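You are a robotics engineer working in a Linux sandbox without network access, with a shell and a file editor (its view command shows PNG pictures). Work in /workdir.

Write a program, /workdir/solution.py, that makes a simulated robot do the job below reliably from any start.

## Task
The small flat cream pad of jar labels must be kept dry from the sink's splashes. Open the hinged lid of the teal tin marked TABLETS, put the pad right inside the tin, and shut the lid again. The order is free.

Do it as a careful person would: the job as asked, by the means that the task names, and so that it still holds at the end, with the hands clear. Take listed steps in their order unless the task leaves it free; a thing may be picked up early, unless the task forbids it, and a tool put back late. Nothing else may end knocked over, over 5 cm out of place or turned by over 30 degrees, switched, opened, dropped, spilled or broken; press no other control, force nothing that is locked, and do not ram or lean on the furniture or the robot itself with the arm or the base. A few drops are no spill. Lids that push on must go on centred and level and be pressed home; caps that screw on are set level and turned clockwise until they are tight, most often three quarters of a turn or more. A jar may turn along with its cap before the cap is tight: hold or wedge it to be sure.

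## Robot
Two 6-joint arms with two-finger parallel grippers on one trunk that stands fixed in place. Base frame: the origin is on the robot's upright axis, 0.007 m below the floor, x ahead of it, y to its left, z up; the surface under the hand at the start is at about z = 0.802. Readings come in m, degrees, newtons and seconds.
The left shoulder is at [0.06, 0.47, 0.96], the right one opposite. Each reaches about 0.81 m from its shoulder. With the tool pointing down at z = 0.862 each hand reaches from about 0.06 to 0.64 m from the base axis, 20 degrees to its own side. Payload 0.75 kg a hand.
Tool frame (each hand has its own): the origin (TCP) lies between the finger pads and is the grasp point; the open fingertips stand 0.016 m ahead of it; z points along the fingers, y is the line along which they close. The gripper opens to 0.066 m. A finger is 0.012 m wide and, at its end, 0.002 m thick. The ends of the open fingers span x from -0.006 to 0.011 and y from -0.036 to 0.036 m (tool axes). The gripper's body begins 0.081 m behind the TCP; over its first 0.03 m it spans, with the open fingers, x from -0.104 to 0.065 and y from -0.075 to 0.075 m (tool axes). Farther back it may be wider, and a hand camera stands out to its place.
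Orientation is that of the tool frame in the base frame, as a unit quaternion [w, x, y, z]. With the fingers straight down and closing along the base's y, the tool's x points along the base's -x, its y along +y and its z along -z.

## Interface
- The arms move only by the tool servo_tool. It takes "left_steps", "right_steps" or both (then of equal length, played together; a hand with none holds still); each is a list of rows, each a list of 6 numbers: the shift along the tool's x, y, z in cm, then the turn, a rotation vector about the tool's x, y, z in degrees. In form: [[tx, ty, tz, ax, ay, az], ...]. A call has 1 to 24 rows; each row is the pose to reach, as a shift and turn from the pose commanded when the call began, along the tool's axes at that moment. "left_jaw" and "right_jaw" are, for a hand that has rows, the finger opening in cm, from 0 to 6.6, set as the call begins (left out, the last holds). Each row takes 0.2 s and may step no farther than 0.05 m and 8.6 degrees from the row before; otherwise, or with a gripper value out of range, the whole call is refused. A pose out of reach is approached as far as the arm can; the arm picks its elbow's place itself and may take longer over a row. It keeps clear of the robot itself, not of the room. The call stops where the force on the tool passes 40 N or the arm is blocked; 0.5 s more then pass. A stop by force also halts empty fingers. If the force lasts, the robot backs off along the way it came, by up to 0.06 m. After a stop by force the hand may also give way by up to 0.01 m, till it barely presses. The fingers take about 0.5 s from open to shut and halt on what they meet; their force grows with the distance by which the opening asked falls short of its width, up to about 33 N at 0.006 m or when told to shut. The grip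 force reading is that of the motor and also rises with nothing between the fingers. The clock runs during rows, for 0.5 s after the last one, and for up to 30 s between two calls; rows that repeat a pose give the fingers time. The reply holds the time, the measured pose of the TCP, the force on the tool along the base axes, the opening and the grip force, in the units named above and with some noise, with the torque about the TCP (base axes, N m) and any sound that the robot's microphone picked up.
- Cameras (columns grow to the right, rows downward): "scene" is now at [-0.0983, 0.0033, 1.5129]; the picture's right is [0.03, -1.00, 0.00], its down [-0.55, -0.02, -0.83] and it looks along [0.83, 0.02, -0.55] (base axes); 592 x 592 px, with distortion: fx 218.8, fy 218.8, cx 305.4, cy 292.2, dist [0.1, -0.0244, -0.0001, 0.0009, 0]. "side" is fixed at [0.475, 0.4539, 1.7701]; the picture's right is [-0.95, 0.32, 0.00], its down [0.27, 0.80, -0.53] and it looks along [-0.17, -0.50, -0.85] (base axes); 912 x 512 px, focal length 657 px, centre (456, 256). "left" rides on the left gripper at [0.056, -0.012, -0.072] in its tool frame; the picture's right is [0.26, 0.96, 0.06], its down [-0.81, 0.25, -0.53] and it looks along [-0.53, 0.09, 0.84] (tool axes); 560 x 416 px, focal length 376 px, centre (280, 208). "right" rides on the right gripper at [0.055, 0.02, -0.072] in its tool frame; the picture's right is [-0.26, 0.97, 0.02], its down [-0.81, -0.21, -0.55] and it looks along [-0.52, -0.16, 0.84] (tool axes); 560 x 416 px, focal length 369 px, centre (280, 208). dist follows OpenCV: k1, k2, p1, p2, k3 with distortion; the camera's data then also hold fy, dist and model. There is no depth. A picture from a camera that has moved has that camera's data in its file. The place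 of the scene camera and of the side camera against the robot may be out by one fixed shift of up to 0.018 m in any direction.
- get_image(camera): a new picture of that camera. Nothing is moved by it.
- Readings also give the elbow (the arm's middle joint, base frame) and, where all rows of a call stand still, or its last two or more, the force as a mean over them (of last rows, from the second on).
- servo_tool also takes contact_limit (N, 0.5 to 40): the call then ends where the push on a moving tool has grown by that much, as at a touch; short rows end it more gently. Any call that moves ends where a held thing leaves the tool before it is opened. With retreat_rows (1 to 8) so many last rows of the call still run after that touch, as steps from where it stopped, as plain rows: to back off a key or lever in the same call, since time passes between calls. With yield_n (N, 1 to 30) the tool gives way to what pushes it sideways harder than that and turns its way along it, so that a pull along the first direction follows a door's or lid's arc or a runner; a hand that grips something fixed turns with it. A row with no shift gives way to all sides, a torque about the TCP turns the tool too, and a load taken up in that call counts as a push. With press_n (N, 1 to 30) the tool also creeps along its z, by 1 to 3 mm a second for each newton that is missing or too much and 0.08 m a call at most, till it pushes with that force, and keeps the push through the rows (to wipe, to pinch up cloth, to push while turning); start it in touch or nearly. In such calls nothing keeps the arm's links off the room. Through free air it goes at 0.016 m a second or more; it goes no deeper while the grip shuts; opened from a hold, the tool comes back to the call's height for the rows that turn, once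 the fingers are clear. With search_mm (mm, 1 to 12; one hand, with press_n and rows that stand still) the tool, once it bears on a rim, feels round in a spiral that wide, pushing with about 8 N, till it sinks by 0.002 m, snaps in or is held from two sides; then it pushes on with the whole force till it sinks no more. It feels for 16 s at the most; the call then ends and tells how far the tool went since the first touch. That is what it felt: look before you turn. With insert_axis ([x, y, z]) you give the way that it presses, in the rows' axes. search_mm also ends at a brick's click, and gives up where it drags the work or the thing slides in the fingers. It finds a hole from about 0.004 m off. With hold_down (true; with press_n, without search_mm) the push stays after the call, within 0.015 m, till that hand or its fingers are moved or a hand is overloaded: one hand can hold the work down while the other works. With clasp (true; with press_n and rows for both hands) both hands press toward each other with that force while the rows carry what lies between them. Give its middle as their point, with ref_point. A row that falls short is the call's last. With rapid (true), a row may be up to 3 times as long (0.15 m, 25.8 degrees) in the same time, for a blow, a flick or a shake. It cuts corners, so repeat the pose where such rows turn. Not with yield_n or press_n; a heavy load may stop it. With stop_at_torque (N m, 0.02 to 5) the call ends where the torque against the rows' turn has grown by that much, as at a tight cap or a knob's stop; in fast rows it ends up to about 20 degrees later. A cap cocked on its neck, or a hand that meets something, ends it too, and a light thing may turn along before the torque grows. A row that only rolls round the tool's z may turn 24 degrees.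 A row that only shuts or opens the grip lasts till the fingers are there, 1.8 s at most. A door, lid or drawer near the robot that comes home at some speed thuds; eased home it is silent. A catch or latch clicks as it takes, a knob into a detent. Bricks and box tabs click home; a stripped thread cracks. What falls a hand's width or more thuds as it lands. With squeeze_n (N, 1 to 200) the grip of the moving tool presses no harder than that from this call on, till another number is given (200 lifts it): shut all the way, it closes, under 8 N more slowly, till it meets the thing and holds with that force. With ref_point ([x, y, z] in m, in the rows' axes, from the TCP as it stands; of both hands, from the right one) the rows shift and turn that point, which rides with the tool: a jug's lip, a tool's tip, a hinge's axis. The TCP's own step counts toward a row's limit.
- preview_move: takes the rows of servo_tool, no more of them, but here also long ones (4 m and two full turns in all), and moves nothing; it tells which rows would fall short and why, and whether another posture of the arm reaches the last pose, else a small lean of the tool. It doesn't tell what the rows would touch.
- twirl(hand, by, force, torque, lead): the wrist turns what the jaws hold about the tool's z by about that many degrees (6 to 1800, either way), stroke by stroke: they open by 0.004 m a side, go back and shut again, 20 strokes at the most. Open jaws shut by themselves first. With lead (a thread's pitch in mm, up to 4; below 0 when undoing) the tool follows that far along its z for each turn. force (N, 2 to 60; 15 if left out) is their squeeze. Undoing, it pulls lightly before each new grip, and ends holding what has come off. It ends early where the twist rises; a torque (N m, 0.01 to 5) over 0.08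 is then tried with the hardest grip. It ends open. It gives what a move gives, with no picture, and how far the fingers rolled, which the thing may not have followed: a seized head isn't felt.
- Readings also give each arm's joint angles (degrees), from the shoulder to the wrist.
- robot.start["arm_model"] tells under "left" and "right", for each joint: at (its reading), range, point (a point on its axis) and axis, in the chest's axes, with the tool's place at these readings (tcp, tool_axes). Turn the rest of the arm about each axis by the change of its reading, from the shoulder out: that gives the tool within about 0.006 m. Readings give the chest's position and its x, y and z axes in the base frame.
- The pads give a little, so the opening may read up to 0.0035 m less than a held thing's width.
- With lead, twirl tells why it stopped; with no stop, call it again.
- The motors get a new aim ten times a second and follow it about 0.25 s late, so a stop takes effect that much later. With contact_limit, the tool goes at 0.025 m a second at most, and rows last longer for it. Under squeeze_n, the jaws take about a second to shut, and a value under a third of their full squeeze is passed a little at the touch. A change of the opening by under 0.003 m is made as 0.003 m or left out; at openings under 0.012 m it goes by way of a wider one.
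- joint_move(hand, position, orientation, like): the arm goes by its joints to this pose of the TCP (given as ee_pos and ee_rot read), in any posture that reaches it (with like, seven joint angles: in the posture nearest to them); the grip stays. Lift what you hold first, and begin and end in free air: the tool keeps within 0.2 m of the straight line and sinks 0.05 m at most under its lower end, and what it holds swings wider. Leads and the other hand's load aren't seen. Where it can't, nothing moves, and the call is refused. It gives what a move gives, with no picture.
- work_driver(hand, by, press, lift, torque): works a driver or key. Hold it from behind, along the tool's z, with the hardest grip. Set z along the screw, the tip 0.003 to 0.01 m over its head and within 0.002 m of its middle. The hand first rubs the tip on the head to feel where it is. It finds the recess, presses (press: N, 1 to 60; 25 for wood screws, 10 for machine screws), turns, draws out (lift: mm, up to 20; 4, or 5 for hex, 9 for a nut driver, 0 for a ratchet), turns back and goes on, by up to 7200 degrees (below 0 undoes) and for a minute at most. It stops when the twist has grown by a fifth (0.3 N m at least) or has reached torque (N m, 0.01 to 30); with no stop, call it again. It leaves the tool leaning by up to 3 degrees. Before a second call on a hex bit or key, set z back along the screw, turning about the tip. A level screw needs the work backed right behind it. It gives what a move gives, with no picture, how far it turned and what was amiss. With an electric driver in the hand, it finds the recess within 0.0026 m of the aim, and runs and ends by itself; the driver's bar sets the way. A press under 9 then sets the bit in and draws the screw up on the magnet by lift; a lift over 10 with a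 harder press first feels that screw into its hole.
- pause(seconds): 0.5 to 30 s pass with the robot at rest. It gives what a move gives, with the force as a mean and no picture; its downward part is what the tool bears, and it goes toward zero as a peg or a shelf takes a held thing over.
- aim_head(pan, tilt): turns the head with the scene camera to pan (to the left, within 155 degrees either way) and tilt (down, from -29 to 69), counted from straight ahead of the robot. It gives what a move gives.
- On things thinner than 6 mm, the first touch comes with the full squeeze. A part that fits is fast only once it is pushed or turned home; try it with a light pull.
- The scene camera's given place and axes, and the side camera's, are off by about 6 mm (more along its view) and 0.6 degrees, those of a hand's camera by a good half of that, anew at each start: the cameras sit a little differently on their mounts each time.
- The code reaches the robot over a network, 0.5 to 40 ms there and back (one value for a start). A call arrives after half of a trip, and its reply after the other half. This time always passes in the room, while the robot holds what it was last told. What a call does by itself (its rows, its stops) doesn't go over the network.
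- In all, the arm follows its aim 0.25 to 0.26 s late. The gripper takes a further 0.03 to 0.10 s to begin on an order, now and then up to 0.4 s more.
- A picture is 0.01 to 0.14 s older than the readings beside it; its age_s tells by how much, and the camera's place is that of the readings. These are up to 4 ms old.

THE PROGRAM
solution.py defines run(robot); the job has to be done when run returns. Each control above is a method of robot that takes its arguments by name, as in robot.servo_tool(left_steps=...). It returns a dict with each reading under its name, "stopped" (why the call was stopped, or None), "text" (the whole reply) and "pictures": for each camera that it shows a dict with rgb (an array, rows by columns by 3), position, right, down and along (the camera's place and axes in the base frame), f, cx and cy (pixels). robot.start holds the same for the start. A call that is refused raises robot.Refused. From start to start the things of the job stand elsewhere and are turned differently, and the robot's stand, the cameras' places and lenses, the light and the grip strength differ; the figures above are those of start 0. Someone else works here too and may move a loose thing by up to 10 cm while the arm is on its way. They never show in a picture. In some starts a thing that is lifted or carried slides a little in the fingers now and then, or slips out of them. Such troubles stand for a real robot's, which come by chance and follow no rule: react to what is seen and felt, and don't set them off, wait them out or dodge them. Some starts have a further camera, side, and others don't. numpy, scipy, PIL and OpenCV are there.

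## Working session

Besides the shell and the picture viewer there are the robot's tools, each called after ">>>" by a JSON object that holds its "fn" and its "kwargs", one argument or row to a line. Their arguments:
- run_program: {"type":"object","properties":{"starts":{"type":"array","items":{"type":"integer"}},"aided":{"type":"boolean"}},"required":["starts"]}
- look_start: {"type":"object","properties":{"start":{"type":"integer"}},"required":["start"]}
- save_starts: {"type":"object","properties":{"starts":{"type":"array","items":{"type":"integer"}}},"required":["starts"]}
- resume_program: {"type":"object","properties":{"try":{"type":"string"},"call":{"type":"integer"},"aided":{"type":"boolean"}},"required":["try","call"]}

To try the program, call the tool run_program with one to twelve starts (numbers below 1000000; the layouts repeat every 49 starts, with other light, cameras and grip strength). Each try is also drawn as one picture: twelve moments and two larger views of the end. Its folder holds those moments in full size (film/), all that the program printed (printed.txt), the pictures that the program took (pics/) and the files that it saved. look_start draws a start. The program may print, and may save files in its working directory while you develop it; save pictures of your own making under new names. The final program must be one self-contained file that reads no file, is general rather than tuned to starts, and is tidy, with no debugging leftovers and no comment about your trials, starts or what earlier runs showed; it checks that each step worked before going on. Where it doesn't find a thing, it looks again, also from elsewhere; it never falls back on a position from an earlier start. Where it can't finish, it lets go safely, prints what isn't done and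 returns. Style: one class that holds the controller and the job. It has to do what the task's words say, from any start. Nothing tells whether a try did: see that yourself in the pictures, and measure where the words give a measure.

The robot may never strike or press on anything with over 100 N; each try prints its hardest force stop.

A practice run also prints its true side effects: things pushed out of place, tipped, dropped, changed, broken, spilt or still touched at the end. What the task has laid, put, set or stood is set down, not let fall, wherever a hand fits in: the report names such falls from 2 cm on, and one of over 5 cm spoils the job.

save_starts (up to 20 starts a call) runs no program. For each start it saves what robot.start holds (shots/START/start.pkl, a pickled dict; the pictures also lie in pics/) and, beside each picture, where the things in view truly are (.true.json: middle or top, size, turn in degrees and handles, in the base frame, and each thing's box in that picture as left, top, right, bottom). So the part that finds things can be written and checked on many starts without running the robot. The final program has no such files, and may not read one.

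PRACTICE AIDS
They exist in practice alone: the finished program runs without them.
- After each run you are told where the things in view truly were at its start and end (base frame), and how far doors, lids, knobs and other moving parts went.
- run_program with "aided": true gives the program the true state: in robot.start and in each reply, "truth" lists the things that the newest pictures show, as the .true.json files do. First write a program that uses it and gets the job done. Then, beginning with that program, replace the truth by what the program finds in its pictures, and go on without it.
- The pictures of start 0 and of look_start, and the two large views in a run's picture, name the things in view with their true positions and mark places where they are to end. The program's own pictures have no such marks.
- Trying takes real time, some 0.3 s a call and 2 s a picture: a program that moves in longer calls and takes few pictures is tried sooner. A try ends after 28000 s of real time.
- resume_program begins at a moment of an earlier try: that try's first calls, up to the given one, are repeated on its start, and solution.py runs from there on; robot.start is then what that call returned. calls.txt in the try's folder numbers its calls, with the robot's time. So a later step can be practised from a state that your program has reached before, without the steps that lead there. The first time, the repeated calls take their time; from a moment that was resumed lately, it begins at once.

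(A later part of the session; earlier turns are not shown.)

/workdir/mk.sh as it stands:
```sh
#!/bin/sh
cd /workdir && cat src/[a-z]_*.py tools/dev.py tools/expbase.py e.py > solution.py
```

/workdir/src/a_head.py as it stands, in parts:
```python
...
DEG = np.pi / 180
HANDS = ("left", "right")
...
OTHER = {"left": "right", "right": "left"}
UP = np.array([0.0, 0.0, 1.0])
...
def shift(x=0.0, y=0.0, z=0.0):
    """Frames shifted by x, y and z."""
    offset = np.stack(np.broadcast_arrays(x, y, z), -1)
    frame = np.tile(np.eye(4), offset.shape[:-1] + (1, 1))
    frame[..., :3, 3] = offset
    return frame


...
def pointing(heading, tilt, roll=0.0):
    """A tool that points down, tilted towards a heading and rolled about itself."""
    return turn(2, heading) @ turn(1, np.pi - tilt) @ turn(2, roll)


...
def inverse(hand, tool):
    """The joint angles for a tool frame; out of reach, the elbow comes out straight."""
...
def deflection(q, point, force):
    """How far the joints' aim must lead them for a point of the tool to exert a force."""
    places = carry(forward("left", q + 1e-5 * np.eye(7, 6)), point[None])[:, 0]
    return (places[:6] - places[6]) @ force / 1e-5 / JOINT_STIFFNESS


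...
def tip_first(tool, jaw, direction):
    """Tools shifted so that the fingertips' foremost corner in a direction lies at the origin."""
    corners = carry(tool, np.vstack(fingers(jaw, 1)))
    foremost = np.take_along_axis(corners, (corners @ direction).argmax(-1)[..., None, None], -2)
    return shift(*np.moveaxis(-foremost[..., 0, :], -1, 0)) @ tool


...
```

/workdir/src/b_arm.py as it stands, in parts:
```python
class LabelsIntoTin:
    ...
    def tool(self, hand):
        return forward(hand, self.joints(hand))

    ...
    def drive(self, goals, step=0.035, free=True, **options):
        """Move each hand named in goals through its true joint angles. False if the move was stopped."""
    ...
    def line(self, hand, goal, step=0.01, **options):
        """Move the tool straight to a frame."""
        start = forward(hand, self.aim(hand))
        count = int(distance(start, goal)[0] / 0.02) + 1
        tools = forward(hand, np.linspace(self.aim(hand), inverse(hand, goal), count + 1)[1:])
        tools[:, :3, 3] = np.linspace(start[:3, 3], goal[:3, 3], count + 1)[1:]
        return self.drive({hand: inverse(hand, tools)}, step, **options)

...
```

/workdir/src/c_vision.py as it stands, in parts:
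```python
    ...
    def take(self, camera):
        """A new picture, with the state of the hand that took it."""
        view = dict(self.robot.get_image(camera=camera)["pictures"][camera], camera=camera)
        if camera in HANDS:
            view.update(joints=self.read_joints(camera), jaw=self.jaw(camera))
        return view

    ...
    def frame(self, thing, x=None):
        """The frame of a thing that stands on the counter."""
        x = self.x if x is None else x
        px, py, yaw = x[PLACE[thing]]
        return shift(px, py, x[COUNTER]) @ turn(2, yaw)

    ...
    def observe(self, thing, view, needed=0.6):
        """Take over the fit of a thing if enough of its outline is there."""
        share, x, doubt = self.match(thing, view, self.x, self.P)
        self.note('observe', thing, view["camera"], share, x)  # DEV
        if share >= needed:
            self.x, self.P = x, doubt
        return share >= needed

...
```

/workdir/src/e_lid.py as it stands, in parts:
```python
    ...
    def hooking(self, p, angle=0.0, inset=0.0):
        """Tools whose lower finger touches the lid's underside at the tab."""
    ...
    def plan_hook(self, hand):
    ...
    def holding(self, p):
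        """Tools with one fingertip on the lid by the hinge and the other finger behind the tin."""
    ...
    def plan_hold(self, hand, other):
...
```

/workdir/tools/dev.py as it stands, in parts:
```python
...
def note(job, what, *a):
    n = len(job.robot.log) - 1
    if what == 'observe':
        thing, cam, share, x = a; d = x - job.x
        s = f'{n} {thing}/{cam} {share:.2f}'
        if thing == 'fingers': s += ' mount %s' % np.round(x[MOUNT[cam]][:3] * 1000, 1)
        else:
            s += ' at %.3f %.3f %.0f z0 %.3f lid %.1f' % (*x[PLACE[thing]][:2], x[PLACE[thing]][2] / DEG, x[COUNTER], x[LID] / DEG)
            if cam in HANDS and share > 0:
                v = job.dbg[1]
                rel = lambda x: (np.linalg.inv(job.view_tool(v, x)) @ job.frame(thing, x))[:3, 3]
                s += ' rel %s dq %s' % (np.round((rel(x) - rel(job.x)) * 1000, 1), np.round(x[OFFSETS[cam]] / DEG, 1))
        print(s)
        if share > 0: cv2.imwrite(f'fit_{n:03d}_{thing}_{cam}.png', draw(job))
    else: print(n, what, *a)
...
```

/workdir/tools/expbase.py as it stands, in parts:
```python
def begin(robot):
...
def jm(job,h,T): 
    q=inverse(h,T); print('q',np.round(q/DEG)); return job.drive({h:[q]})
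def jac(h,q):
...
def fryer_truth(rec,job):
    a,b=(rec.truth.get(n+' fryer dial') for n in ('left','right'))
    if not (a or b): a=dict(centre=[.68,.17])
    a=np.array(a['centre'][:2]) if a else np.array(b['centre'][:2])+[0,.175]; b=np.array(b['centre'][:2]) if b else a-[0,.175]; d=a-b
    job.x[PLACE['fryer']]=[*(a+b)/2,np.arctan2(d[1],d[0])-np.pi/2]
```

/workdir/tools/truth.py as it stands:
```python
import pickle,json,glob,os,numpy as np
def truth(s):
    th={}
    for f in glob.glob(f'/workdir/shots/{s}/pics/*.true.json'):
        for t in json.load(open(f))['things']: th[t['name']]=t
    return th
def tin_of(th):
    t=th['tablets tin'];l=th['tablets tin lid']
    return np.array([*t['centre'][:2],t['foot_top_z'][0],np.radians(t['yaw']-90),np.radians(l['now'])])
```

```bash
cd /workdir && cat > e.py <<'EOF'
def run(robot):
    rec,job=begin(robot); fryer_truth(rec,job)
    try:
        res=[]
        for h in HANDS:
            sc,p=job.plan_hook(h); q=inverse(h,job.hooking(p)); s2,p2=job.plan_hold(OTHER[h],q); res.append((min(sc,s2),h,p,p2))
        sc,h,p,p2=max(res,key=lambda r:r[0]); g=OTHER[h]
        n=job.frame('tin')[:3,0]; F=job.frame('tin')[:3,:3].T
        hook=lambda a=0,back=0,up=0: shift(z=up)@job.hooking(p,a*DEG)@shift(z=-back)
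        hold=lambda up=0,back=0: shift(*(up*UP-back*n))@job.holding(p2)[0]
        jm(job,g,hold(.06,.04)); job.observe('tin',job.take(g),.35)
        jm(job,h,hook(back=.08,up=.04)); job.observe('tin',job.take(h),.35)
        job.line(h,hook(back=.04,up=-.008)); job.observe('tin',job.take(h),.35)
        job.line(g,hold(.02,.02)); job.observe('tin',job.take(g),.35)
        job.line(h,hook(up=-.008)); job.take(h)
        job.line(g,hold(.008,.008),jaws={g:p2[4]}); job.line(g,hold(-.003,-.003),.004,free=False)
        def rep(i): print(' hook',(F@(job.tool(h)-hook())[:3,3]*1000).round(1),(F@job.reading[h+'_force']).round(0),'hold',(F@(job.tool(g)-hold())[:3,3]*1000).round(0),(F@job.reading[g+'_force']).round(0),[l for l in job.reading['text'].split('\n') if 'sound' in l or 'click' in l],end=' '); job.take('scene'); t=rec.truth['tablets tin']; print(i,t['centre'],t['yaw'],t.get('tilt'),'lid',rec.truth['tablets tin lid']['now'])
        rep('at')
        for k in (.5,1):
            T=hold(); d=F@(job.tool(g)-T)[:3,3]; d[1]=0; q=inverse(g,shift(*F.T@d)@T)
            job.drive({g:[q+deflection(q,np.array([0,0,.012]),k*(13*n-23*UP))]},.005,free=False); rep(k)
        job.take(g)
        for a in (3,6,10): job.line(h,hook(a),.005,free=False); rep(a)
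        job.take(h)
        job.line(g,hold(.03,.03)); job.line(h,hook(up=-.005)); job.line(h,hook(up=-.005,back=.04)); rep('off')
    finally: pickle.dump(rec.log,open('log.pkl','wb'))
EOF
./mk.sh
```

```text
(no output)
```

>>> {"fn": "run_program", "kwargs": {
  "starts": [13,37,2],
  "aided": true
}}

```text
start 13: the program ran to its end; ended at 38 s after 34 calls; force stops 0; side effects: none; picture: runs/021_start13/film.png
truly, at the start (base frame, m): tablets tin lid middle [0.416, -0.039, 0.96], turned to -0.0 degrees (shut 0.0, open 100.0); pad of jar labels middle [0.415, 0.239, 0.91], turned 21.0 degrees; tablets tin middle [0.416, -0.04, 0.932], turned 172.0 degrees; right fryer dial middle [0.632, 0.032, 1.154], turned to 0.0 degrees (shut 0.0, open 240.0); left fryer dial middle [0.647, 0.206, 1.154], turned to 0.0 degrees (shut 0.0, open 240.0); washing-up bowl middle [0.495, -0.717, 0.871], turned -95.0 degrees
truly, at the end (base frame, m): tablets tin lid middle [0.412, -0.042, 0.971], turned to 11.0 degrees (shut 0.0, open 100.0); pad of jar labels middle [0.415, 0.239, 0.91], turned 21.0 degrees; tablets tin middle [0.412, -0.042, 0.932], turned 171.0 degrees; dishwasher tablet middle [0.409, -0.065, 0.918], turned -94.0 degrees; dishwasher tablet middle [0.36, -0.057, 0.918], turned -99.0 degrees; dishwasher tablet middle [0.37, -0.009, 0.918], turned -98.0 degrees; right fryer drawer middle [0.674, 0.028, 0.984], slid to 0.0 (shut 0.0, open 0.2); right fryer dial middle [0.632, 0.032, 1.154], turned to 0.0 degrees (shut 0.0, open 240.0); left fryer drawer middle [0.689, 0.203, 0.984], slid to 0.0 (shut 0.0, open 0.2); left fryer dial middle [0.647, 0.206, 1.154], turned to 0.0 degrees (shut 0.0, open 240.0); air fryer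 middle [0.774, 0.108, 1.059], turned -95.0 degrees
truly, parts that move: tablets tin lid turns from 0 (shut) to 100 (open) degrees: -0 at the start, -0 to 11 on the way, 11 at the end; right fryer dial turns from 0 (shut) to 240 (open) degrees: 0 at the start, 0 to 0 on the way, 0 at the end; left fryer dial turns from 0 (shut) to 240 (open) degrees: 0 at the start, 0 to 0 on the way, 0 at the end; right fryer drawer slides from 0 (shut) to 200 (open) mm: 0 at the start, 0 to 0 on the way, 0 at the end; left fryer drawer slides from 0 (shut) to 200 (open) mm: 0 at the start, 0 to 0 on the way, 0 at the end
0 fingers/left 0.61 mount [ 1.3 -0.3 -0.6]
0 fingers/right 0.94 mount [-4.1  3.  -0.5]
truth [ 0.416 -0.04 ] [82. -0.] 0.907
q [34. 13. 93. 34. 42. 32.]
6 tin/right 0.51 at 0.416 -0.040 82 z0 0.907 lid -0.7 rel [  7.2 -16.5   8.1] dq [-0.7 -1.  -0.2  1.5 -0.6  3.5]
q [ -23.   32.   87.  -92.   72. -151.]
9 tin/left 0.97 at 0.416 -0.040 82 z0 0.907 lid -0.6 rel [  3.8 -11.3  -3.3] dq [-0.  -0.1 -0.2 -1.5  0.6 -2.2]
11 tin/left 0.80 at 0.416 -0.040 83 z0 0.907 lid -0.7 rel [-4.6 -0.8  7. ] dq [ 1.1  0.2  0.  -1.8  1.8 -1.5]
13 tin/right 0.44 at 0.416 -0.040 82 z0 0.907 lid -0.8 rel [ 2.   2.9 -1.1] dq [-1.2 -0.8  0.3  2.8 -0.9  2. ]
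 hook [ 0.8 -1.4 -9.1] [11. 13.  4.] hold [ 1. -3.  2.] [-19.  12.   4.] [] at [0.418, -0.041, 0.932] 173.0 0 lid -0.0
 hook [ 0.8 -1.5 -9.2] [11. 12.  3.] hold [ 1. -3.  1.] [-8.  0. 14.] [] 0.5 [0.418, -0.041, 0.932] 173.0 0 lid -0.0
 hook [ 0.8 -1.5 -9.2] [12. 11.  4.] hold [ 1. -3.  1.] [-10.  -4.  24.] [] 1 [0.418, -0.041, 0.932] 173.0 0 lid -0.0
 hook [ 0.5 -0.6 -3.8] [  1.  -3. -15.] hold [ 2. -3.  1.] [-10.  -4.  24.] [] 3 [0.417, -0.04, 0.932] 173.0 0 lid 0.0
 hook [ 0.6  0.2 -3.5] [ -0.  -4. -16.] hold [ 2. -2.  1.] [-9. -4. 25.] [] 6 [0.416, -0.039, 0.932] 173.0 0 lid 0.1
 hook [ 0.3 -0.2  5.6] [  4.  -1. -16.] hold [ 2. -2.  2.] [-14.  -4.  28.] [] 10 [0.416, -0.039, 0.932] 173.0 0 lid 4.9
STOP 31 stopped in row 5 (right hand): the held thing left the tool; the commanded pose is now the measured one
 hook [ 41.4   2.6 -18.5] [ -7. -16.  -7.] hold [-13.   6.   4.] [ 1. -1.  0.] [] off [0.412, -0.042, 0.932] 171.0 0 lid 11.0

start 37: the program ran to its end; ended at 35 s after 34 calls; force stops 1, the hardest at 40 N; side effects: none; picture: runs/021_start37/film.png
truly, at the start (base frame, m): tablets tin lid middle [0.393, -0.035, 0.97], turned to -0.0 degrees (shut 0.0, open 100.0); pad of jar labels middle [0.374, 0.172, 0.92], turned 18.0 degrees; tablets tin middle [0.394, -0.035, 0.942], turned -88.0 degrees; left fryer dial middle [0.573, 0.226, 1.164], turned to 0.0 degrees (shut 0.0, open 240.0); left fryer drawer middle [0.615, 0.227, 0.994], slid to 0.0 (shut 0.0, open 0.2); washing-up bowl middle [0.515, -0.716, 0.881], turned -87.0 degrees
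truly, at the end (base frame, m): tablets tin lid middle [0.391, -0.035, 0.97], turned to -0.0 degrees (shut 0.0, open 100.0); pad of jar labels middle [0.374, 0.172, 0.92], turned 18.0 degrees; tablets tin middle [0.392, -0.035, 0.942], turned -89.0 degrees; dishwasher tablet middle [0.417, -0.083, 0.928], turned 1.0 degrees; right fryer drawer middle [0.621, 0.052, 0.994], slid to 0.0 (shut 0.0, open 0.2); right fryer dial middle [0.579, 0.051, 1.164], turned to 0.0 degrees (shut 0.0, open 240.0); left fryer drawer middle [0.615, 0.227, 0.994], slid to 0.0 (shut 0.0, open 0.2); left fryer dial middle [0.573, 0.226, 1.164], turned to 0.0 degrees (shut 0.0, open 240.0); air fryer middle [0.711, 0.143, 1.069], turned -88.0 degrees
truly, parts that move: tablets tin lid turns from 0 (shut) to 100 (open) degrees: -0 at the start, -0 to 0.1 on the way, -0 at the end; left fryer dial turns from 0 (shut) to 240 (open) degrees: 0 at the start, 0 to 0 on the way, 0 at the end; left fryer drawer slides from 0 (shut) to 200 (open) mm: 0 at the start, 0 to 0 on the way, 0 at the end; right fryer drawer slides from 0 (shut) to 200 (open) mm: 0 at the start, 0 to 0 on the way, 0 at the end; right fryer dial turns from 0 (shut) to 240 (open) degrees: 0 at the start, 0 to 0 on the way, 0 at the end
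0 fingers/left 0.79 mount [-1.4  1.  -2.2]
0 fingers/right 0.99 mount [-2.4  2.3  7.7]
truth [ 0.394 -0.035] [-178.   -0.] 0.917
q [ 30.  49.  42.  52.  73. -29.]
6 tin/right 0.00 at 0.394 -0.035 -178 z0 0.917 lid -0.0
q [-91.  36.  80.  88.  77. -24.]
9 tin/left 0.82 at 0.394 -0.035 -178 z0 0.917 lid 0.1 rel [ 16.2 -11.5   3.2] dq [-0.8 -0.3 -0.5  1.5 -0.5 -0.7]
11 tin/left 0.58 at 0.394 -0.035 -178 z0 0.917 lid -0.0 rel [-0.3  3.7 -0.2] dq [-0.8  0.   0.   1.9 -0.2 -2.8]
13 tin/right 0.96 at 0.394 -0.035 -178 z0 0.917 lid -0.0 rel [-7.9  5.2 -0.5] dq [-0.1  0.4  0.2 -0.7  0.7 -0.9]
 hook [ 0.4  2.1 -8.7] [  5. -18.   3.] hold [-0.  1.  1.] [-22. -12.   0.] [] at [0.394, -0.036, 0.942] -88.0 0 lid -0.0
 hook [ 0.5  2.2 -8.8] [  4. -18.   3.] hold [-0.  0. -1.] [ 8.  7. 11.] [] 0.5 [0.394, -0.036, 0.942] -88.0 0 lid -0.0
STOP 21 stopped in row 6 (right hand): the force on the tool passed its limit at 40 N (the readings are from after the stop); the commanded pose is now the measured one
 hook [ 0.7  2.3 -8.8] [ 1. -5. -0.] hold [ 0.  0. -0.] [ 9.  4. -1.] [] 1 [0.394, -0.036, 0.942] -88.0 0 lid -0.0
 hook [ 0.9 -2.   1.5] [ -3.  22. -11.] hold [ 0. -0.  0.] [ 5.  3. -1.] [] 3 [0.393, -0.034, 0.943] -89.0 1 lid 0.1
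 hook [-0.5 -2.7  7. ] [ -0.   8. -12.] hold [-0. -0.  1.] [3. 4. 1.] [] 6 [0.392, -0.034, 0.945] -90.0 4 lid 0.1
 hook [-1.3 -1.8 14.3] [  1.   0. -15.] hold [-1. -0.  1.] [2. 3. 1.] [] 10 [0.391, -0.034, 0.949] -89.0 8 lid 0.1
 hook [ 37.2 -10.1  -0.2] [-2. 19. -6.] hold [-30.   1.  37.] [21. 10. -4.] [] off [0.392, -0.035, 0.942] -89.0 0 lid -0.0

start 2: the program ran to its end; ended at 33 s after 33 calls; force stops 0; side effects: none; picture: runs/021_start2/film.png
truly, at the start (base frame, m): tablets tin lid middle [0.373, 0.051, 0.966], turned to -0.0 degrees (shut 0.0, open 100.0); pad of jar labels middle [0.382, 0.239, 0.915], turned -98.0 degrees; tablets tin middle [0.373, 0.052, 0.937], turned 19.0 degrees; left fryer dial middle [0.543, 0.268, 1.16], turned to 0.0 degrees (shut 0.0, open 240.0); right fryer dial middle [0.557, 0.094, 1.16], turned to 0.0 degrees (shut 0.0, open 240.0); left fryer drawer middle [0.585, 0.272, 0.989], slid to 0.0 (shut 0.0, open 0.2); right fryer drawer middle [0.599, 0.097, 0.989], slid to 0.0 (shut 0.0, open 0.2); washing-up bowl middle [0.541, -0.667, 0.876], turned -86.0 degrees; air fryer middle [0.685, 0.192, 1.065], turned -86.0 degrees
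truly, at the end (base frame, m): tablets tin lid middle [0.371, 0.052, 0.966], turned to -0.0 degrees (shut 0.0, open 100.0); pad of jar labels middle [0.382, 0.239, 0.915], turned -98.0 degrees; tablets tin middle [0.371, 0.053, 0.937], turned 19.0 degrees; right fryer drawer middle [0.599, 0.097, 0.989], slid to 0.0 (shut 0.0, open 0.2); right fryer dial middle [0.557, 0.094, 1.16], turned to 0.0 degrees (shut 0.0, open 240.0); left fryer drawer middle [0.585, 0.272, 0.989], slid to 0.0 (shut 0.0, open 0.2); left fryer dial middle [0.543, 0.268, 1.16], turned to 0.0 degrees (shut 0.0, open 240.0); air fryer middle [0.685, 0.192, 1.065], turned -86.0 degrees
truly, parts that move: tablets tin lid turns from 0 (shut) to 100 (open) degrees: -0 at the start, -0 to 0.1 on the way, -0 at the end; left fryer dial turns from 0 (shut) to 240 (open) degrees: 0 at the start, 0 to 0 on the way, 0 at the end; right fryer dial turns from 0 (shut) to 240 (open) degrees: 0 at the start, 0 to 0 on the way, 0 at the end; left fryer drawer slides from 0 (shut) to 200 (open) mm: 0 at the start, 0 to 0 on the way, 0 at the end; right fryer drawer slides from 0 (shut) to 200 (open) mm: 0 at the start, 0 to 0 on the way, 0 at the end
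0 fingers/left 0.72 mount [-1.1  4.  -0.4]
0 fingers/right 1.00 mount [ 1.9 -3.8 -4.2]
truth [0.373 0.052] [-71.  -0.] 0.912
q [ -56.    2.  103.   24.   39. -115.]
6 tin/left 0.99 at 0.373 0.052 -71 z0 0.912 lid 0.6 rel [ 15.7 -12.   -4. ] dq [ 1.3 -0.3  0.8 -0.7  2.  -3. ]
q [31. 24. 82. 69. 59. -4.]
8 tin/right 0.46 at 0.373 0.051 -71 z0 0.912 lid 0.2 rel [-6.9 22.4 -2.8] dq [ 0.5  0.6  0.3 -2.7  0.4 -1.2]
10 tin/right 0.50 at 0.373 0.051 -71 z0 0.912 lid 0.1 rel [-1.5 -1.  -4.4] dq [ 1.4  0.8 -0.3 -3.7 -0.4 -0. ]
12 tin/left 0.99 at 0.372 0.051 -71 z0 0.912 lid 0.2 rel [ 3.8  1.2 -0.9] dq [ 2.2  0.2  0.1 -2.1  2.1 -1. ]
 hook [ 1.5  1.5 -8.2] [  8. -13.   1.] hold [ 3.  1. -1.] [-19.  -2.   3.] [] at [0.374, 0.051, 0.937] 19.0 0 lid -0.0
 hook [ 1.5  1.5 -8.2] [  8. -13.   1.] hold [ 2.  1. -2.] [-11.  -0.  15.] [] 0.5 [0.374, 0.051, 0.937] 19.0 0 lid -0.0
 hook [ 1.8  1.7 -8.2] [  9. -14.   1.] hold [ 3.  1. -2.] [-11.   2.  26.] [] 1 [0.374, 0.051, 0.937] 19.0 0 lid -0.0
 hook [ 2.5  2.9 -0.3] [  1.   3. -12.] hold [ 3.  1. -3.] [-9.  3. 24.] [] 3 [0.374, 0.05, 0.937] 19.0 0 lid -0.0
 hook [ 2.8  2.6 -0.2] [  1.   4. -14.] hold [ 4.  1. -3.] [-9.  2. 22.] [] 6 [0.373, 0.049, 0.937] 18.0 0 lid 0.1
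 hook [3.1 2.3 1.1] [  1.   3. -18.] hold [ 4.  0. -3.] [-11.   2.  25.] [] 10 [0.373, 0.049, 0.938] 18.0 1 lid 0.1
 hook [ 34.2 -10.1  10. ] [-6. 17. -4.] hold [-30.   1.  30.] [12.  4. -1.] [] off [0.371, 0.053, 0.937] 19.0 0 lid -0.0
```

```bash
cd /workdir && sed -i 's/^        print(s)$/        open("fits.txt","a").write(s+"\\n")/' tools/dev.py && sed -i "s/print('q',np.round(q\/DEG)); //; /print('truth'/d" tools/expbase.py && python3 - <<'EOF'
s=open('/workdir/e.py').read()
a=s.index("        def rep(i)"); b=s.index("    finally")
s=s[:a]+'''        def rep(i):
            job.take('scene'); t=rec.truth['tablets tin']; I=lambda v: ','.join('%.0f'%a for a in v)
            print(i,'hook z %.0f F %.0f'%((job.tool(h)-hook())[2,3]*1000,job.reading[h+'_force'][2]),'hold',I(F@(job.tool(g)-hold())[:3,3]*1000),'F',I(F@job.reading[g+'_force']),'tin',I(F@(t['centre']-job.frame('tin')[:3,3])*1000),t['yaw'],t.get('tilt'),'lid',rec.truth['tablets tin lid']['now'])
        for k in (.5,.7,.8,.9,1,1.1,1.2,1.3):
            T=hold(); d=F@(job.tool(g)-T)[:3,3]; d[1]=0; q=inverse(g,shift(*F.T@d)@T)
            job.drive({g:[q+deflection(q,np.array([0,0,.012]),k*(16*n-22*UP))]},.005,free=False)
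            if np.linalg.norm(job.reading[g+'_force'])>31: break
        rep(k)
        for a in (4,7,10,13,16,20):
            job.line(h,hook(a),.005,free=False); rep(a)
            if rec.truth['tablets tin lid']['now']>2: break
        job.line(g,hold(.03,.03)); job.line(g,hold(.03,.03)); job.line(h,hook(up=-.005)); job.line(h,hook(up=-.005,back=.04))
'''+s[b:]
open('/workdir/e.py','w').write(s)
EOF
./mk.sh
```

```text
(no output)
```

>>> {"fn": "run_program", "kwargs": {
  "starts": [2,37,22,10],
  "aided": true
}}

```text
start 2: the program ran to its end; ended at 42 s after 40 calls; force stops 0; side effects: none; picture: runs/022_start2/film.png
truly, at the start (base frame, m): tablets tin lid middle [0.373, 0.051, 0.966], turned to -0.0 degrees (shut 0.0, open 100.0); pad of jar labels middle [0.382, 0.239, 0.915], turned -98.0 degrees; tablets tin middle [0.373, 0.052, 0.937], turned 19.0 degrees; left fryer dial middle [0.543, 0.268, 1.16], turned to 0.0 degrees (shut 0.0, open 240.0); right fryer dial middle [0.557, 0.094, 1.16], turned to 0.0 degrees (shut 0.0, open 240.0); left fryer drawer middle [0.585, 0.272, 0.989], slid to 0.0 (shut 0.0, open 0.2); right fryer drawer middle [0.599, 0.097, 0.989], slid to 0.0 (shut 0.0, open 0.2); washing-up bowl middle [0.541, -0.667, 0.876], turned -86.0 degrees; air fryer middle [0.685, 0.192, 1.065], turned -86.0 degrees
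truly, at the end (base frame, m): tablets tin lid middle [0.37, 0.052, 0.966], turned to -0.0 degrees (shut 0.0, open 100.0); pad of jar labels middle [0.382, 0.239, 0.915], turned -98.0 degrees; tablets tin middle [0.37, 0.053, 0.937], turned 20.0 degrees; right fryer drawer middle [0.599, 0.097, 0.989], slid to 0.0 (shut 0.0, open 0.2); right fryer dial middle [0.557, 0.094, 1.16], turned to 0.0 degrees (shut 0.0, open 240.0); left fryer drawer middle [0.585, 0.272, 0.989], slid to 0.0 (shut 0.0, open 0.2); left fryer dial middle [0.543, 0.268, 1.16], turned to 0.0 degrees (shut 0.0, open 240.0); air fryer middle [0.685, 0.192, 1.065], turned -86.0 degrees
truly, parts that move: tablets tin lid turns from 0 (shut) to 100 (open) degrees: -0 at the start, -0 to 0.1 on the way, -0 at the end; left fryer dial turns from 0 (shut) to 240 (open) degrees: 0 at the start, 0 to 0 on the way, 0 at the end; right fryer dial turns from 0 (shut) to 240 (open) degrees: 0 at the start, 0 to 0 on the way, 0 at the end; left fryer drawer slides from 0 (shut) to 200 (open) mm: 0 at the start, 0 to 0 on the way, 0 at the end; right fryer drawer slides from 0 (shut) to 200 (open) mm: 0 at the start, 0 to 0 on the way, 0 at the end
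1.2 hook z -8 F 2 hold 4,1,-2 F -21,3,24 tin 3,1,25 19.0 0 lid -0.0
4 hook z -0 F -12 hold 5,-0,-2 F -18,4,24 tin 3,-0,25 19.0 0 lid 0.0
7 hook z -0 F -15 hold 5,-0,-2 F -19,3,24 tin 4,-1,25 19.0 0 lid 0.1
10 hook z 1 F -17 hold 5,-1,-2 F -20,3,24 tin 4,-1,25 19.0 0 lid 0.1
13 hook z 2 F -20 hold 5,-1,-2 F -21,3,25 tin 4,-1,26 19.0 1 lid 0.1
16 hook z 4 F -21 hold 6,-0,-2 F -21,2,26 tin 5,-0,27 19.0 2 lid 0.1
20 hook z 8 F -23 hold 6,-0,-2 F -21,2,29 tin 6,1,29 20.0 4 lid 0.1
STOP 37 stopped in row 3 (left hand): the held thing left the tool; the commanded pose is now the measured one

start 37: the program ran to its end; ended at 41 s after 39 calls; force stops 0; side effects: none; picture: runs/022_start37/film.png
truly, at the start (base frame, m): tablets tin lid middle [0.393, -0.035, 0.97], turned to -0.0 degrees (shut 0.0, open 100.0); pad of jar labels middle [0.374, 0.172, 0.92], turned 18.0 degrees; tablets tin middle [0.394, -0.035, 0.942], turned -88.0 degrees; left fryer dial middle [0.573, 0.226, 1.164], turned to 0.0 degrees (shut 0.0, open 240.0); left fryer drawer middle [0.615, 0.227, 0.994], slid to 0.0 (shut 0.0, open 0.2); washing-up bowl middle [0.515, -0.716, 0.881], turned -87.0 degrees
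truly, at the end (base frame, m): tablets tin lid middle [0.394, -0.037, 0.97], turned to -0.0 degrees (shut 0.0, open 100.0); pad of jar labels middle [0.374, 0.172, 0.92], turned 18.0 degrees; tablets tin middle [0.395, -0.037, 0.942], turned -89.0 degrees; dishwasher tablet middle [0.426, -0.085, 0.928], turned 1.0 degrees; right fryer drawer middle [0.621, 0.052, 0.994], slid to 0.0 (shut 0.0, open 0.2); right fryer dial middle [0.579, 0.051, 1.164], turned to 0.0 degrees (shut 0.0, open 240.0); left fryer drawer middle [0.615, 0.227, 0.994], slid to 0.0 (shut 0.0, open 0.2); left fryer dial middle [0.573, 0.226, 1.164], turned to 0.0 degrees (shut 0.0, open 240.0); air fryer middle [0.711, 0.143, 1.069], turned -88.0 degrees
truly, parts that move: tablets tin lid turns from 0 (shut) to 100 (open) degrees: -0 at the start, -0 to 0.1 on the way, -0 at the end; left fryer dial turns from 0 (shut) to 240 (open) degrees: 0 at the start, 0 to 0 on the way, 0 at the end; left fryer drawer slides from 0 (shut) to 200 (open) mm: 0 at the start, 0 to 0 on the way, 0 at the end; right fryer drawer slides from 0 (shut) to 200 (open) mm: 0 at the start, 0 to 0 on the way, 0 at the end; right fryer dial turns from 0 (shut) to 240 (open) degrees: 0 at the start, 0 to 0 on the way, 0 at the end
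1 hook z -9 F 2 hold 1,0,-1 F -20,-5,29 tin 1,-0,25 -88.0 0 lid -0.0
4 hook z -0 F -14 hold 1,0,-1 F -20,-6,29 tin 2,-0,25 -88.0 0 lid -0.0
7 hook z -0 F -16 hold 2,0,-1 F -21,-5,29 tin 2,-0,25 -88.0 0 lid 0.0
10 hook z 0 F -18 hold 2,0,-1 F -21,-5,31 tin 2,-0,25 -88.0 0 lid 0.1
13 hook z 0 F -21 hold 2,0,-1 F -21,-5,30 tin 3,-0,25 -88.0 0 lid 0.1
16 hook z 0 F -23 hold 2,0,-1 F -21,-4,31 tin 3,-0,25 -88.0 0 lid 0.1
20 hook z 3 F -25 hold 2,1,-1 F -22,-4,32 tin 3,1,26 -87.0 2 lid 0.1

start 22: the program ran to its end; ended at 36 s after 36 calls; force stops 0; side effects: tablet tin lid is still touched; picture: runs/022_start22/film.png
truly, at the start (base frame, m): tablets tin lid middle [0.43, 0.065, 0.97], turned to -0.0 degrees (shut 0.0, open 100.0); pad of jar labels middle [0.422, 0.223, 0.919], turned -79.0 degrees; tablets tin middle [0.43, 0.066, 0.941], turned 8.0 degrees; right fryer dial middle [0.569, 0.168, 1.163], turned to 0.0 degrees (shut 0.0, open 240.0); left fryer dial middle [0.553, 0.342, 1.163], turned to 0.0 degrees (shut 0.0, open 240.0); right fryer drawer middle [0.611, 0.172, 0.993], slid to 0.0 (shut 0.0, open 0.2); left fryer drawer middle [0.595, 0.346, 0.993], slid to 0.0 (shut 0.0, open 0.2); washing-up bowl middle [0.575, -0.585, 0.88], turned -85.0 degrees; air fryer middle [0.696, 0.267, 1.068], turned -85.0 degrees
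truly, at the end (base frame, m): tablets tin lid middle [0.428, 0.042, 0.97], turned to -0.0 degrees (shut 0.0, open 100.0); pad of jar labels middle [0.422, 0.223, 0.919], turned -79.0 degrees; tablets tin middle [0.428, 0.043, 0.941], turned 14.0 degrees; right fryer drawer middle [0.611, 0.172, 0.993], slid to 0.0 (shut 0.0, open 0.2); right fryer dial middle [0.569, 0.168, 1.163], turned to 0.0 degrees (shut 0.0, open 240.0); left fryer drawer middle [0.595, 0.346, 0.993], slid to 0.0 (shut 0.0, open 0.2); left fryer dial middle [0.553, 0.342, 1.163], turned to 0.0 degrees (shut 0.0, open 240.0); air fryer middle [0.696, 0.267, 1.068], turned -85.0 degrees
truly, parts that move: tablets tin lid turns from 0 (shut) to 100 (open) degrees: -0 at the start, -0 to -0 on the way, -0 at the end; right fryer dial turns from 0 (shut) to 240 (open) degrees: 0 at the start, 0 to 0 on the way, 0 at the end; left fryer dial turns from 0 (shut) to 240 (open) degrees: 0 at the start, 0 to 0 on the way, 0 at the end; right fryer drawer slides from 0 (shut) to 200 (open) mm: 0 at the start, 0 to 0 on the way, 0 at the end; left fryer drawer slides from 0 (shut) to 200 (open) mm: 0 at the start, 0 to 0 on the way, 0 at the end
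0.8 hook z 3 F 9 hold -6,7,11 F -4,15,28 tin -5,13,25 5.0 0 lid -0.0
4 hook z 4 F -6 hold -6,7,11 F -10,6,22 tin -5,13,25 5.0 0 lid -0.0
7 hook z 5 F -9 hold -6,7,11 F -9,8,20 tin -5,13,25 5.0 0 lid -0.0
10 hook z 12 F -10 hold -1,-3,2 F -3,4,15 tin 1,9,25 6.0 0 lid -0.0
13 hook z 19 F -10 hold -1,-3,2 F -3,4,15 tin 1,9,25 6.0 0 lid -0.0
16 hook z 25 F -9 hold -1,-3,2 F -3,5,15 tin 1,9,25 6.0 0 lid -0.0
20 hook z 34 F -9 hold -0,-3,2 F -3,4,15 tin 1,9,25 6.0 0 lid -0.0

start 10: the program ran to its end; ended at 50 s after 41 calls; force stops 0; side effects: none; picture: runs/022_start10/film.png
truly, at the start (base frame, m): tablets tin lid middle [0.49, -0.015, 0.959], turned to -0.0 degrees (shut 0.0, open 100.0); pad of jar labels middle [0.391, 0.134, 0.908], turned 28.0 degrees; tablets tin middle [0.49, -0.016, 0.93], turned -176.0 degrees; left fryer dial middle [0.597, 0.242, 1.153], turned to 0.0 degrees (shut 0.0, open 240.0); right fryer dial middle [0.596, 0.067, 1.153], turned to 0.0 degrees (shut 0.0, open 240.0)
truly, at the end (base frame, m): tablets tin lid middle [0.486, -0.018, 0.959], turned to -0.0 degrees (shut 0.0, open 100.0); pad of jar labels middle [0.386, 0.142, 0.908], turned 29.0 degrees; tablets tin middle [0.486, -0.018, 0.93], turned 180.0 degrees; right fryer drawer middle [0.638, 0.067, 0.982], slid to 0.0 (shut 0.0, open 0.2); right fryer dial middle [0.596, 0.067, 1.153], turned to 0.0 degrees (shut 0.0, open 240.0); left fryer drawer middle [0.639, 0.242, 0.982], slid to 0.0 (shut 0.0, open 0.2); left fryer dial middle [0.597, 0.242, 1.153], turned to 0.0 degrees (shut 0.0, open 240.0); air fryer middle [0.732, 0.154, 1.058], turned -90.0 degrees
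truly, parts that move: tablets tin lid turns from 0 (shut) to 100 (open) degrees: -0 at the start, -0 to 0.1 on the way, -0 at the end; left fryer dial turns from 0 (shut) to 240 (open) degrees: 0 at the start, 0 to 0 on the way, 0 at the end; right fryer dial turns from 0 (shut) to 240 (open) degrees: 0 at the start, 0 to 0 on the way, 0 at the end; right fryer drawer slides from 0 (shut) to 200 (open) mm: 0 at the start, 0 to 0 on the way, 0 at the end; left fryer drawer slides from 0 (shut) to 200 (open) mm: 0 at the start, 0 to 0 on the way, 0 at the end; hot tap turns from 0 (shut) to 80 (open) degrees: 0 at the start, 0 to 0 on the way, 0 at the end
1.2 hook z -7 F 2 hold 1,-0,-1 F -14,-6,31 tin -0,1,25 -176.0 0 lid -0.0
4 hook z -3 F -15 hold 2,-0,-1 F -14,-6,31 tin -0,1,25 -176.0 0 lid 0.0
7 hook z -3 F -17 hold 2,-0,-1 F -10,-11,30 tin 1,1,25 -176.0 0 lid 0.0
10 hook z -3 F -20 hold 2,0,-1 F -11,-10,31 tin 1,1,25 -176.0 0 lid 0.1
13 hook z -1 F -21 hold 2,0,-1 F -11,-10,32 tin 1,1,26 -177.0 1 lid 0.1
16 hook z 1 F -23 hold 2,0,-0 F -12,-8,32 tin 1,-0,27 -177.0 2 lid 0.1
20 hook z 4 F -23 hold 2,-0,-0 F -12,-8,34 tin 2,-1,29 -178.0 4 lid 0.1
STOP 38 stopped in row 5 (right hand): the held thing left the tool; the commanded pose is now the measured one
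```

```bash
cd /workdir && python3 -c "
exec(open('tools/truth.py').read()); t=truth(10); print(t['tablets tin']); print(t['tablets tin lid'])" && cat > e.py <<'EOF'
def run(robot):
    rec,job=begin(robot); fryer_truth(rec,job)
    try:
        res=[]
        for h in HANDS:
            sc,p=job.plan_hook(h); q=inverse(h,job.hooking(p)); s2,p2=job.plan_hold(OTHER[h],q); res.append((min(sc,s2),h,p,p2))
        sc,h,p,p2=max(res,key=lambda r:r[0]); g=OTHER[h]
        n=job.frame('tin')[:3,0]; F=job.frame('tin')[:3,:3].T; flip=np.sign(p[0])
        def hook(out=0,up=0): return job.frame('tin')@shift(.055+out,-flip*.032,.0505+up)@tip_first(pointing(np.pi-flip*15*DEG,np.pi/2-8*DEG,flip*np.pi/2),0,np.array([-1.,0,0]))@shift(y=flip*.033)
        print('lead corner',(np.linalg.inv(hook())@job.frame('tin')@[.055,-flip*.032,.0505,1]).round(4))
        hold=lambda up=0,back=0: shift(*(up*UP-back*n))@job.holding(p2)[0]
        jm(job,g,hold(.05,.02)); job.observe('tin',job.take(g),.35)
        jm(job,h,hook(.08,.04)); job.observe('tin',job.take(h),.35)
        job.line(h,hook(.04,-.005)); job.observe('tin',job.take(h),.35)
        job.line(g,hold(.02,.02)); job.observe('tin',job.take(g),.35)
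        job.line(h,hook(.006,-.007))
        job.line(g,hold(.008,.008),jaws={g:p2[4]}); job.line(g,hold(-.003,-.003),.004,free=False)
        def rep(i):
            job.take(h); t=rec.truth['tablets tin']; I=lambda v: ','.join('%.0f'%a for a in v)
            print(len(rec.log)-1,i,'hook',(F@(job.tool(h)-hook())[:3,3]*1000).round(1),I(F@job.reading[h+'_force']),'hold',I(F@(job.tool(g)-hold())[:3,3]*1000),'F',I(F@job.reading[g+'_force']),'tin',I(F@(t['centre']-job.frame('tin')[:3,3])*1000),t['yaw'],t.get('tilt'),'lid',rec.truth['tablets tin lid']['now'])
        for k in (.5,.8,1):
            T=hold(); d=F@(job.tool(g)-T)[:3,3]; d[1]=0; q=inverse(g,shift(*F.T@d)@T)
            job.drive({g:[q+deflection(q,np.array([0,0,.012]),k*(13*n-18*UP))]},.005,free=False)
            if np.linalg.norm(job.reading[g+'_force'])>28: break
        for f,up in ((0,-7),(12,-7),(12,-3),(12,0),(12,3),(12,7),(18,7),(18,12)):
            q=inverse(h,hook(0,up/1000)); job.drive({h:[q+deflection(q,np.array([0,-flip*.033,.016]),-f*n)]},.003,free=False); rep((f,up))
            if rec.truth['tablets tin lid']['now']>2: break
        job.line(h,hook(.04)); job.line(g,hold(.03,.03)); job.line(g,hold(.03,.03)); rep('off')
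    finally: pickle.dump(rec.log,open('log.pkl','wb'))
EOF
./mk.sh
```

```text
{'name': 'tablets tin', 'centre': [0.49, -0.016, 0.93], 'size': [0.15, 0.11, 0.05], 'yaw': -176.0, 'tilt': 0, 'foot_top_z': [0.905, 0.955]}
{'name': 'tablets tin lid', 'centre': [0.49, -0.015, 0.959], 'handles': [[0.486, 0.047, 0.959]], 'moves': 'turns', 'axis': [1.0, 0.07, 0.0], 'pivot': [0.493, -0.073, 0.956], 'now': -0.0, 'shut_open': [0.0, 100.0]}
```

>>> {"fn": "run_program", "kwargs": {
  "starts": [37,10],
  "aided": true
}}

```text
start 37: the program ran to its end; ended at 40 s after 38 calls; force stops 0; side effects: none; picture: runs/023_start37/film.png
truly, at the start (base frame, m): tablets tin lid middle [0.393, -0.035, 0.97], turned to -0.0 degrees (shut 0.0, open 100.0); pad of jar labels middle [0.374, 0.172, 0.92], turned 18.0 degrees; tablets tin middle [0.394, -0.035, 0.942], turned -88.0 degrees; left fryer dial middle [0.573, 0.226, 1.164], turned to 0.0 degrees (shut 0.0, open 240.0); left fryer drawer middle [0.615, 0.227, 0.994], slid to 0.0 (shut 0.0, open 0.2); washing-up bowl middle [0.515, -0.716, 0.881], turned -87.0 degrees
truly, at the end (base frame, m): tablets tin lid middle [0.395, -0.032, 0.97], turned to -0.0 degrees (shut 0.0, open 100.0); pad of jar labels middle [0.374, 0.172, 0.92], turned 18.0 degrees; tablets tin middle [0.396, -0.032, 0.942], turned -90.0 degrees; right fryer drawer middle [0.621, 0.052, 0.994], slid to 0.0 (shut 0.0, open 0.2); right fryer dial middle [0.579, 0.051, 1.164], turned to 0.0 degrees (shut 0.0, open 240.0); left fryer drawer middle [0.615, 0.227, 0.994], slid to 0.0 (shut 0.0, open 0.2); left fryer dial middle [0.573, 0.226, 1.164], turned to 0.0 degrees (shut 0.0, open 240.0); air fryer middle [0.711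, 0.143, 1.069], turned -88.0 degrees
truly, parts that move: tablets tin lid turns from 0 (shut) to 100 (open) degrees: -0 at the start, -0 to -0 on the way, -0 at the end; left fryer dial turns from 0 (shut) to 240 (open) degrees: 0 at the start, 0 to 0 on the way, 0 at the end; left fryer drawer slides from 0 (shut) to 200 (open) mm: 0 at the start, 0 to 0 on the way, 0 at the end; right fryer drawer slides from 0 (shut) to 200 (open) mm: 0 at the start, 0 to 0 on the way, 0 at the end; right fryer dial turns from 0 (shut) to 240 (open) degrees: 0 at the start, 0 to 0 on the way, 0 at the end
lead corner [ 0.0084 -0.031   0.016   1.    ]
20 (0, -7) hook [ 3.2  2.2 -6.7] 2,17,-6 hold 1,1,1 F -24,-8,25 tin 1,-0,25 -88.0 0 lid -0.0
22 (12, -7) hook [ 2.7  2.  -6.7] 11,5,-7 hold 1,1,0 F -25,-8,24 tin 1,1,25 -88.0 0 lid -0.0
24 (12, -3) hook [ 2.7  2.  -6.7] 12,4,-12 hold 1,1,0 F -24,-9,25 tin 1,-0,25 -88.0 0 lid -0.0
26 (12, 0) hook [ 2.5  2.  -6.8] 12,5,-13 hold 1,1,0 F -24,-8,24 tin 1,-0,25 -88.0 0 lid -0.0
28 (12, 3) hook [ 2.4  1.7 -6.6] 12,4,-14 hold 1,1,0 F -25,-9,25 tin 1,-0,25 -88.0 0 lid -0.0
30 (12, 7) hook [ 2.2  0.8 -5.4] 13,4,-16 hold 1,1,0 F -24,-8,24 tin 1,-0,25 -88.0 0 lid -0.0
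32 (18, 7) hook [ 0.5 -0.1 -5.2] 16,3,-15 hold 0,1,0 F -11,-2,20 tin 1,-0,25 -89.0 0 lid -0.0
34 (18, 12) hook [-1.7 -2.  -5.1] 14,2,-18 hold 0,1,0 F -3,3,17 tin -1,-1,25 -90.0 0 lid -0.0
38 off hook [39.8 -0.7 -6.3] -2,5,1 hold -30,-1,31 F 20,11,-4 tin -2,-3,25 -90.0 0 lid -0.0

start 10: the program ran to its end; ended at 59 s after 39 calls; force stops 12, the hardest at 49 N; side effects: fryer is still touched; fryer left is still touched; picture: runs/023_start10/film.png
truly, at the start (base frame, m): tablets tin lid middle [0.49, -0.015, 0.959], turned to -0.0 degrees (shut 0.0, open 100.0); pad of jar labels middle [0.391, 0.134, 0.908], turned 28.0 degrees; tablets tin middle [0.49, -0.016, 0.93], turned -176.0 degrees; left fryer dial middle [0.597, 0.242, 1.153], turned to 0.0 degrees (shut 0.0, open 240.0); right fryer dial middle [0.596, 0.067, 1.153], turned to 0.0 degrees (shut 0.0, open 240.0)
truly, at the end (base frame, m): tablets tin lid middle [0.495, -0.021, 0.959], turned to -0.0 degrees (shut 0.0, open 100.0); pad of jar labels middle [0.391, 0.134, 0.908], turned 28.0 degrees; tablets tin middle [0.495, -0.022, 0.93], turned 178.0 degrees; left fryer dial middle [0.606, 0.226, 1.153], turned to 0.0 degrees (shut 0.0, open 240.0); right fryer dial middle [0.612, 0.051, 1.153], turned to 0.0 degrees (shut 0.0, open 240.0); left fryer drawer middle [0.648, 0.228, 0.982], slid to 0.0001 (shut 0.0, open 0.2); right fryer drawer middle [0.654, 0.053, 0.982], slid to 0.0 (shut 0.0, open 0.2); air fryer middle [0.744, 0.143, 1.058], turned -88.0 degrees
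truly, parts that move: tablets tin lid turns from 0 (shut) to 100 (open) degrees: -0 at the start, -0 to -0 on the way, -0 at the end; left fryer dial turns from 0 (shut) to 240 (open) degrees: 0 at the start, 0 to 0 on the way, 0 at the end; right fryer dial turns from 0 (shut) to 240 (open) degrees: 0 at the start, 0 to 0 on the way, 0 at the end; right fryer drawer slides from 0 (shut) to 200 (open) mm: 0 at the start, 0 to 0 on the way, 0 at the end; left fryer drawer slides from 0 (shut) to 200 (open) mm: 0 at the start, 0 to 0.1 on the way, 0.1 at the end; hot tap turns from 0 (shut) to 80 (open) degrees: 0 at the start, 0 to 0 on the way, 0 at the end
ce on the tool passed its limit at 40 N (the readings are from after the stop); the commanded pose is now the measured one
STOP 20 stopped in row 13 (left hand): the force on the tool passed its limit at 40 N (the readings are from after the stop); the commanded pose is now the measured one
21 (0, -7) hook [122.3   0.5 100. ] -1,-4,2 hold 2,-2,-0 F -1,2,1 tin -0,1,25 -176.0 0 lid -0.0
STOP 22 stopped in row 13 (left hand): the force on the tool passed its limit at 40 N (the readings are from after the stop); the commanded pose is now the measured one
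23 (12, -7) hook [121.   -9.7 103. ] 0,1,0 hold 2,-2,0 F -2,0,1 tin -0,1,25 -176.0 0 lid -0.0
STOP 24 stopped in row 15 (left hand): the force on the tool passed its limit at 40 N (the readings are from after the stop); the commanded pose is now the measured one
25 (12, -3) hook [112.3 -14.7 107.2] 1,-3,2 hold 2,-2,-0 F -1,0,2 tin -0,0,25 -177.0 0 lid -0.0
STOP 26 stopped in row 9 (left hand): the force on the tool passed its limit at 40 N (the readings are from after the stop); the commanded pose is now the measured one
27 (12, 0) hook [111.7 -15.4 107.6] -1,-9,5 hold 1,-3,-0 F -1,0,1 tin -1,0,25 -177.0 0 lid -0.0
STOP 28 stopped in row 9 (left hand): the force on the tool passed its limit at 40 N (the readings are from after the stop); the commanded pose is now the measured one
29 (12, 3) hook [111.1 -15.6 107.7] 3,5,1 hold 1,-3,-0 F -0,-0,0 tin -1,-1,25 -177.0 0 lid -0.0
STOP 30 stopped in row 9 (left hand): the force on the tool passed its limit at 40 N (the readings are from after the stop); the commanded pose is now the measured one
31 (12, 7) hook [110.2 -16.6 108.6] 4,6,-1 hold 1,-3,-0 F -1,1,1 tin -1,-1,25 -178.0 0 lid -0.0
STOP 32 stopped in row 7 (left hand): the force on the tool passed its limit at 40 N (the readings are from after the stop); the commanded pose is now the measured one
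33 (18, 7) hook [109.6 -17.1 110.1] -1,-3,3 hold 0,-3,0 F -0,0,1 tin -1,-1,25 -178.0 0 lid -0.0
STOP 34 stopped in row 15 (left hand): the force on the tool passed its limit at 40 N (the readings are from after the stop); the commanded pose is now the measured one
35 (18, 12) hook [101.8 -21.7 113.5] -5,-10,3 hold -5,-8,-0 F -2,3,1 tin -7,-4,25 178.0 0 lid -0.0
STOP 36 stopped in row 8 (left hand): the force on the tool passed its limit at 49 N (the readings are from after the stop); the commanded pose is now the measured one
39 off hook [105.3 -21.3 112.5] 3,6,-1 hold -32,0,50 F -1,1,3 tin -7,-4,25 178.0 0 lid -0.0
```

```bash
cd /workdir && ls runs/023_start37/pics | tr '\n' ' '; cat tools/tile.py; cat runs/023_start37/fits.txt
```

```text
000_left.json 000_left.png 000_right.json 000_right.png 000_scene.json 000_scene.png 000_side.json 000_side.png 004_scene.json 004_scene.png 007_right.json 007_right.png 011_left.json 011_left.png 013_left.json 013_left.png 015_right.json 015_right.png 024_left.json 024_left.png 026_left.json 026_left.png 028_left.json 028_left.png 030_left.json 030_left.png 032_left.json 032_left.png 035_left.json 035_left.png 037_left.json 037_left.png 039_left.json 039_left.png 044_left.json 044_left.png import sys,cv2,numpy as np
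out,n,sc,g=sys.argv[1],int(sys.argv[2]),float(sys.argv[3]),float(sys.argv[4])
ims=[]
for f in sys.argv[5:]:
    im=cv2.imread(f); im=(255*(im/255.)**g).astype(np.uint8)
    k=min(560*sc/im.shape[1],416*sc/im.shape[0])
    im=cv2.resize(im,None,fx=k,fy=k,interpolation=cv2.INTER_CUBIC if k>1 else cv2.INTER_AREA)
    c=np.zeros((int(416*sc)+1,int(560*sc)+1,3),np.uint8); c[:im.shape[0],:im.shape[1]]=im
    cv2.putText(c,f.split('/')[-1][:-4],(3,14),0,0.5,(0,255,255),1); ims.append(c)
while len(ims)%n: ims.append(ims[0]*0)
cv2.imwrite(out,np.vstack([np.hstack(ims[i:i+n]) for i in range(0,len(ims),n)]))
0 fingers/left 0.79 mount [-1.4  1.  -2.2]
0 fingers/right 0.99 mount [-2.4  2.3  7.7]
6 tin/right 0.94 at 0.394 -0.035 -178 z0 0.917 lid 0.0 rel [-7.3  4.7 -1.4] dq [ 0.   0.3  0.4 -0.6  0.3 -0.5]
9 tin/left 0.86 at 0.394 -0.035 -178 z0 0.917 lid 0.2 rel [ 16.2 -10.5   5. ] dq [-1.  -0.2 -0.4  1.4 -0.2 -0.9]
11 tin/left 0.51 at 0.394 -0.035 -178 z0 0.917 lid 0.4 rel [-0.6  1.7 -0.8] dq [-0.9 -0.1 -0.2  1.4 -0.2 -2. ]
13 tin/right 0.97 at 0.394 -0.035 -178 z0 0.917 lid 0.4 rel [-0.6 -0.5  1.3] dq [-0.1  0.4  0.1 -0.8  0.9  0.1]
```

```bash
cd /workdir && python3 tools/tile.py v/a.png 2 1.2 0.7 runs/023_start37/pics/0{24,35}_left.png
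```

```text
(no output)
```

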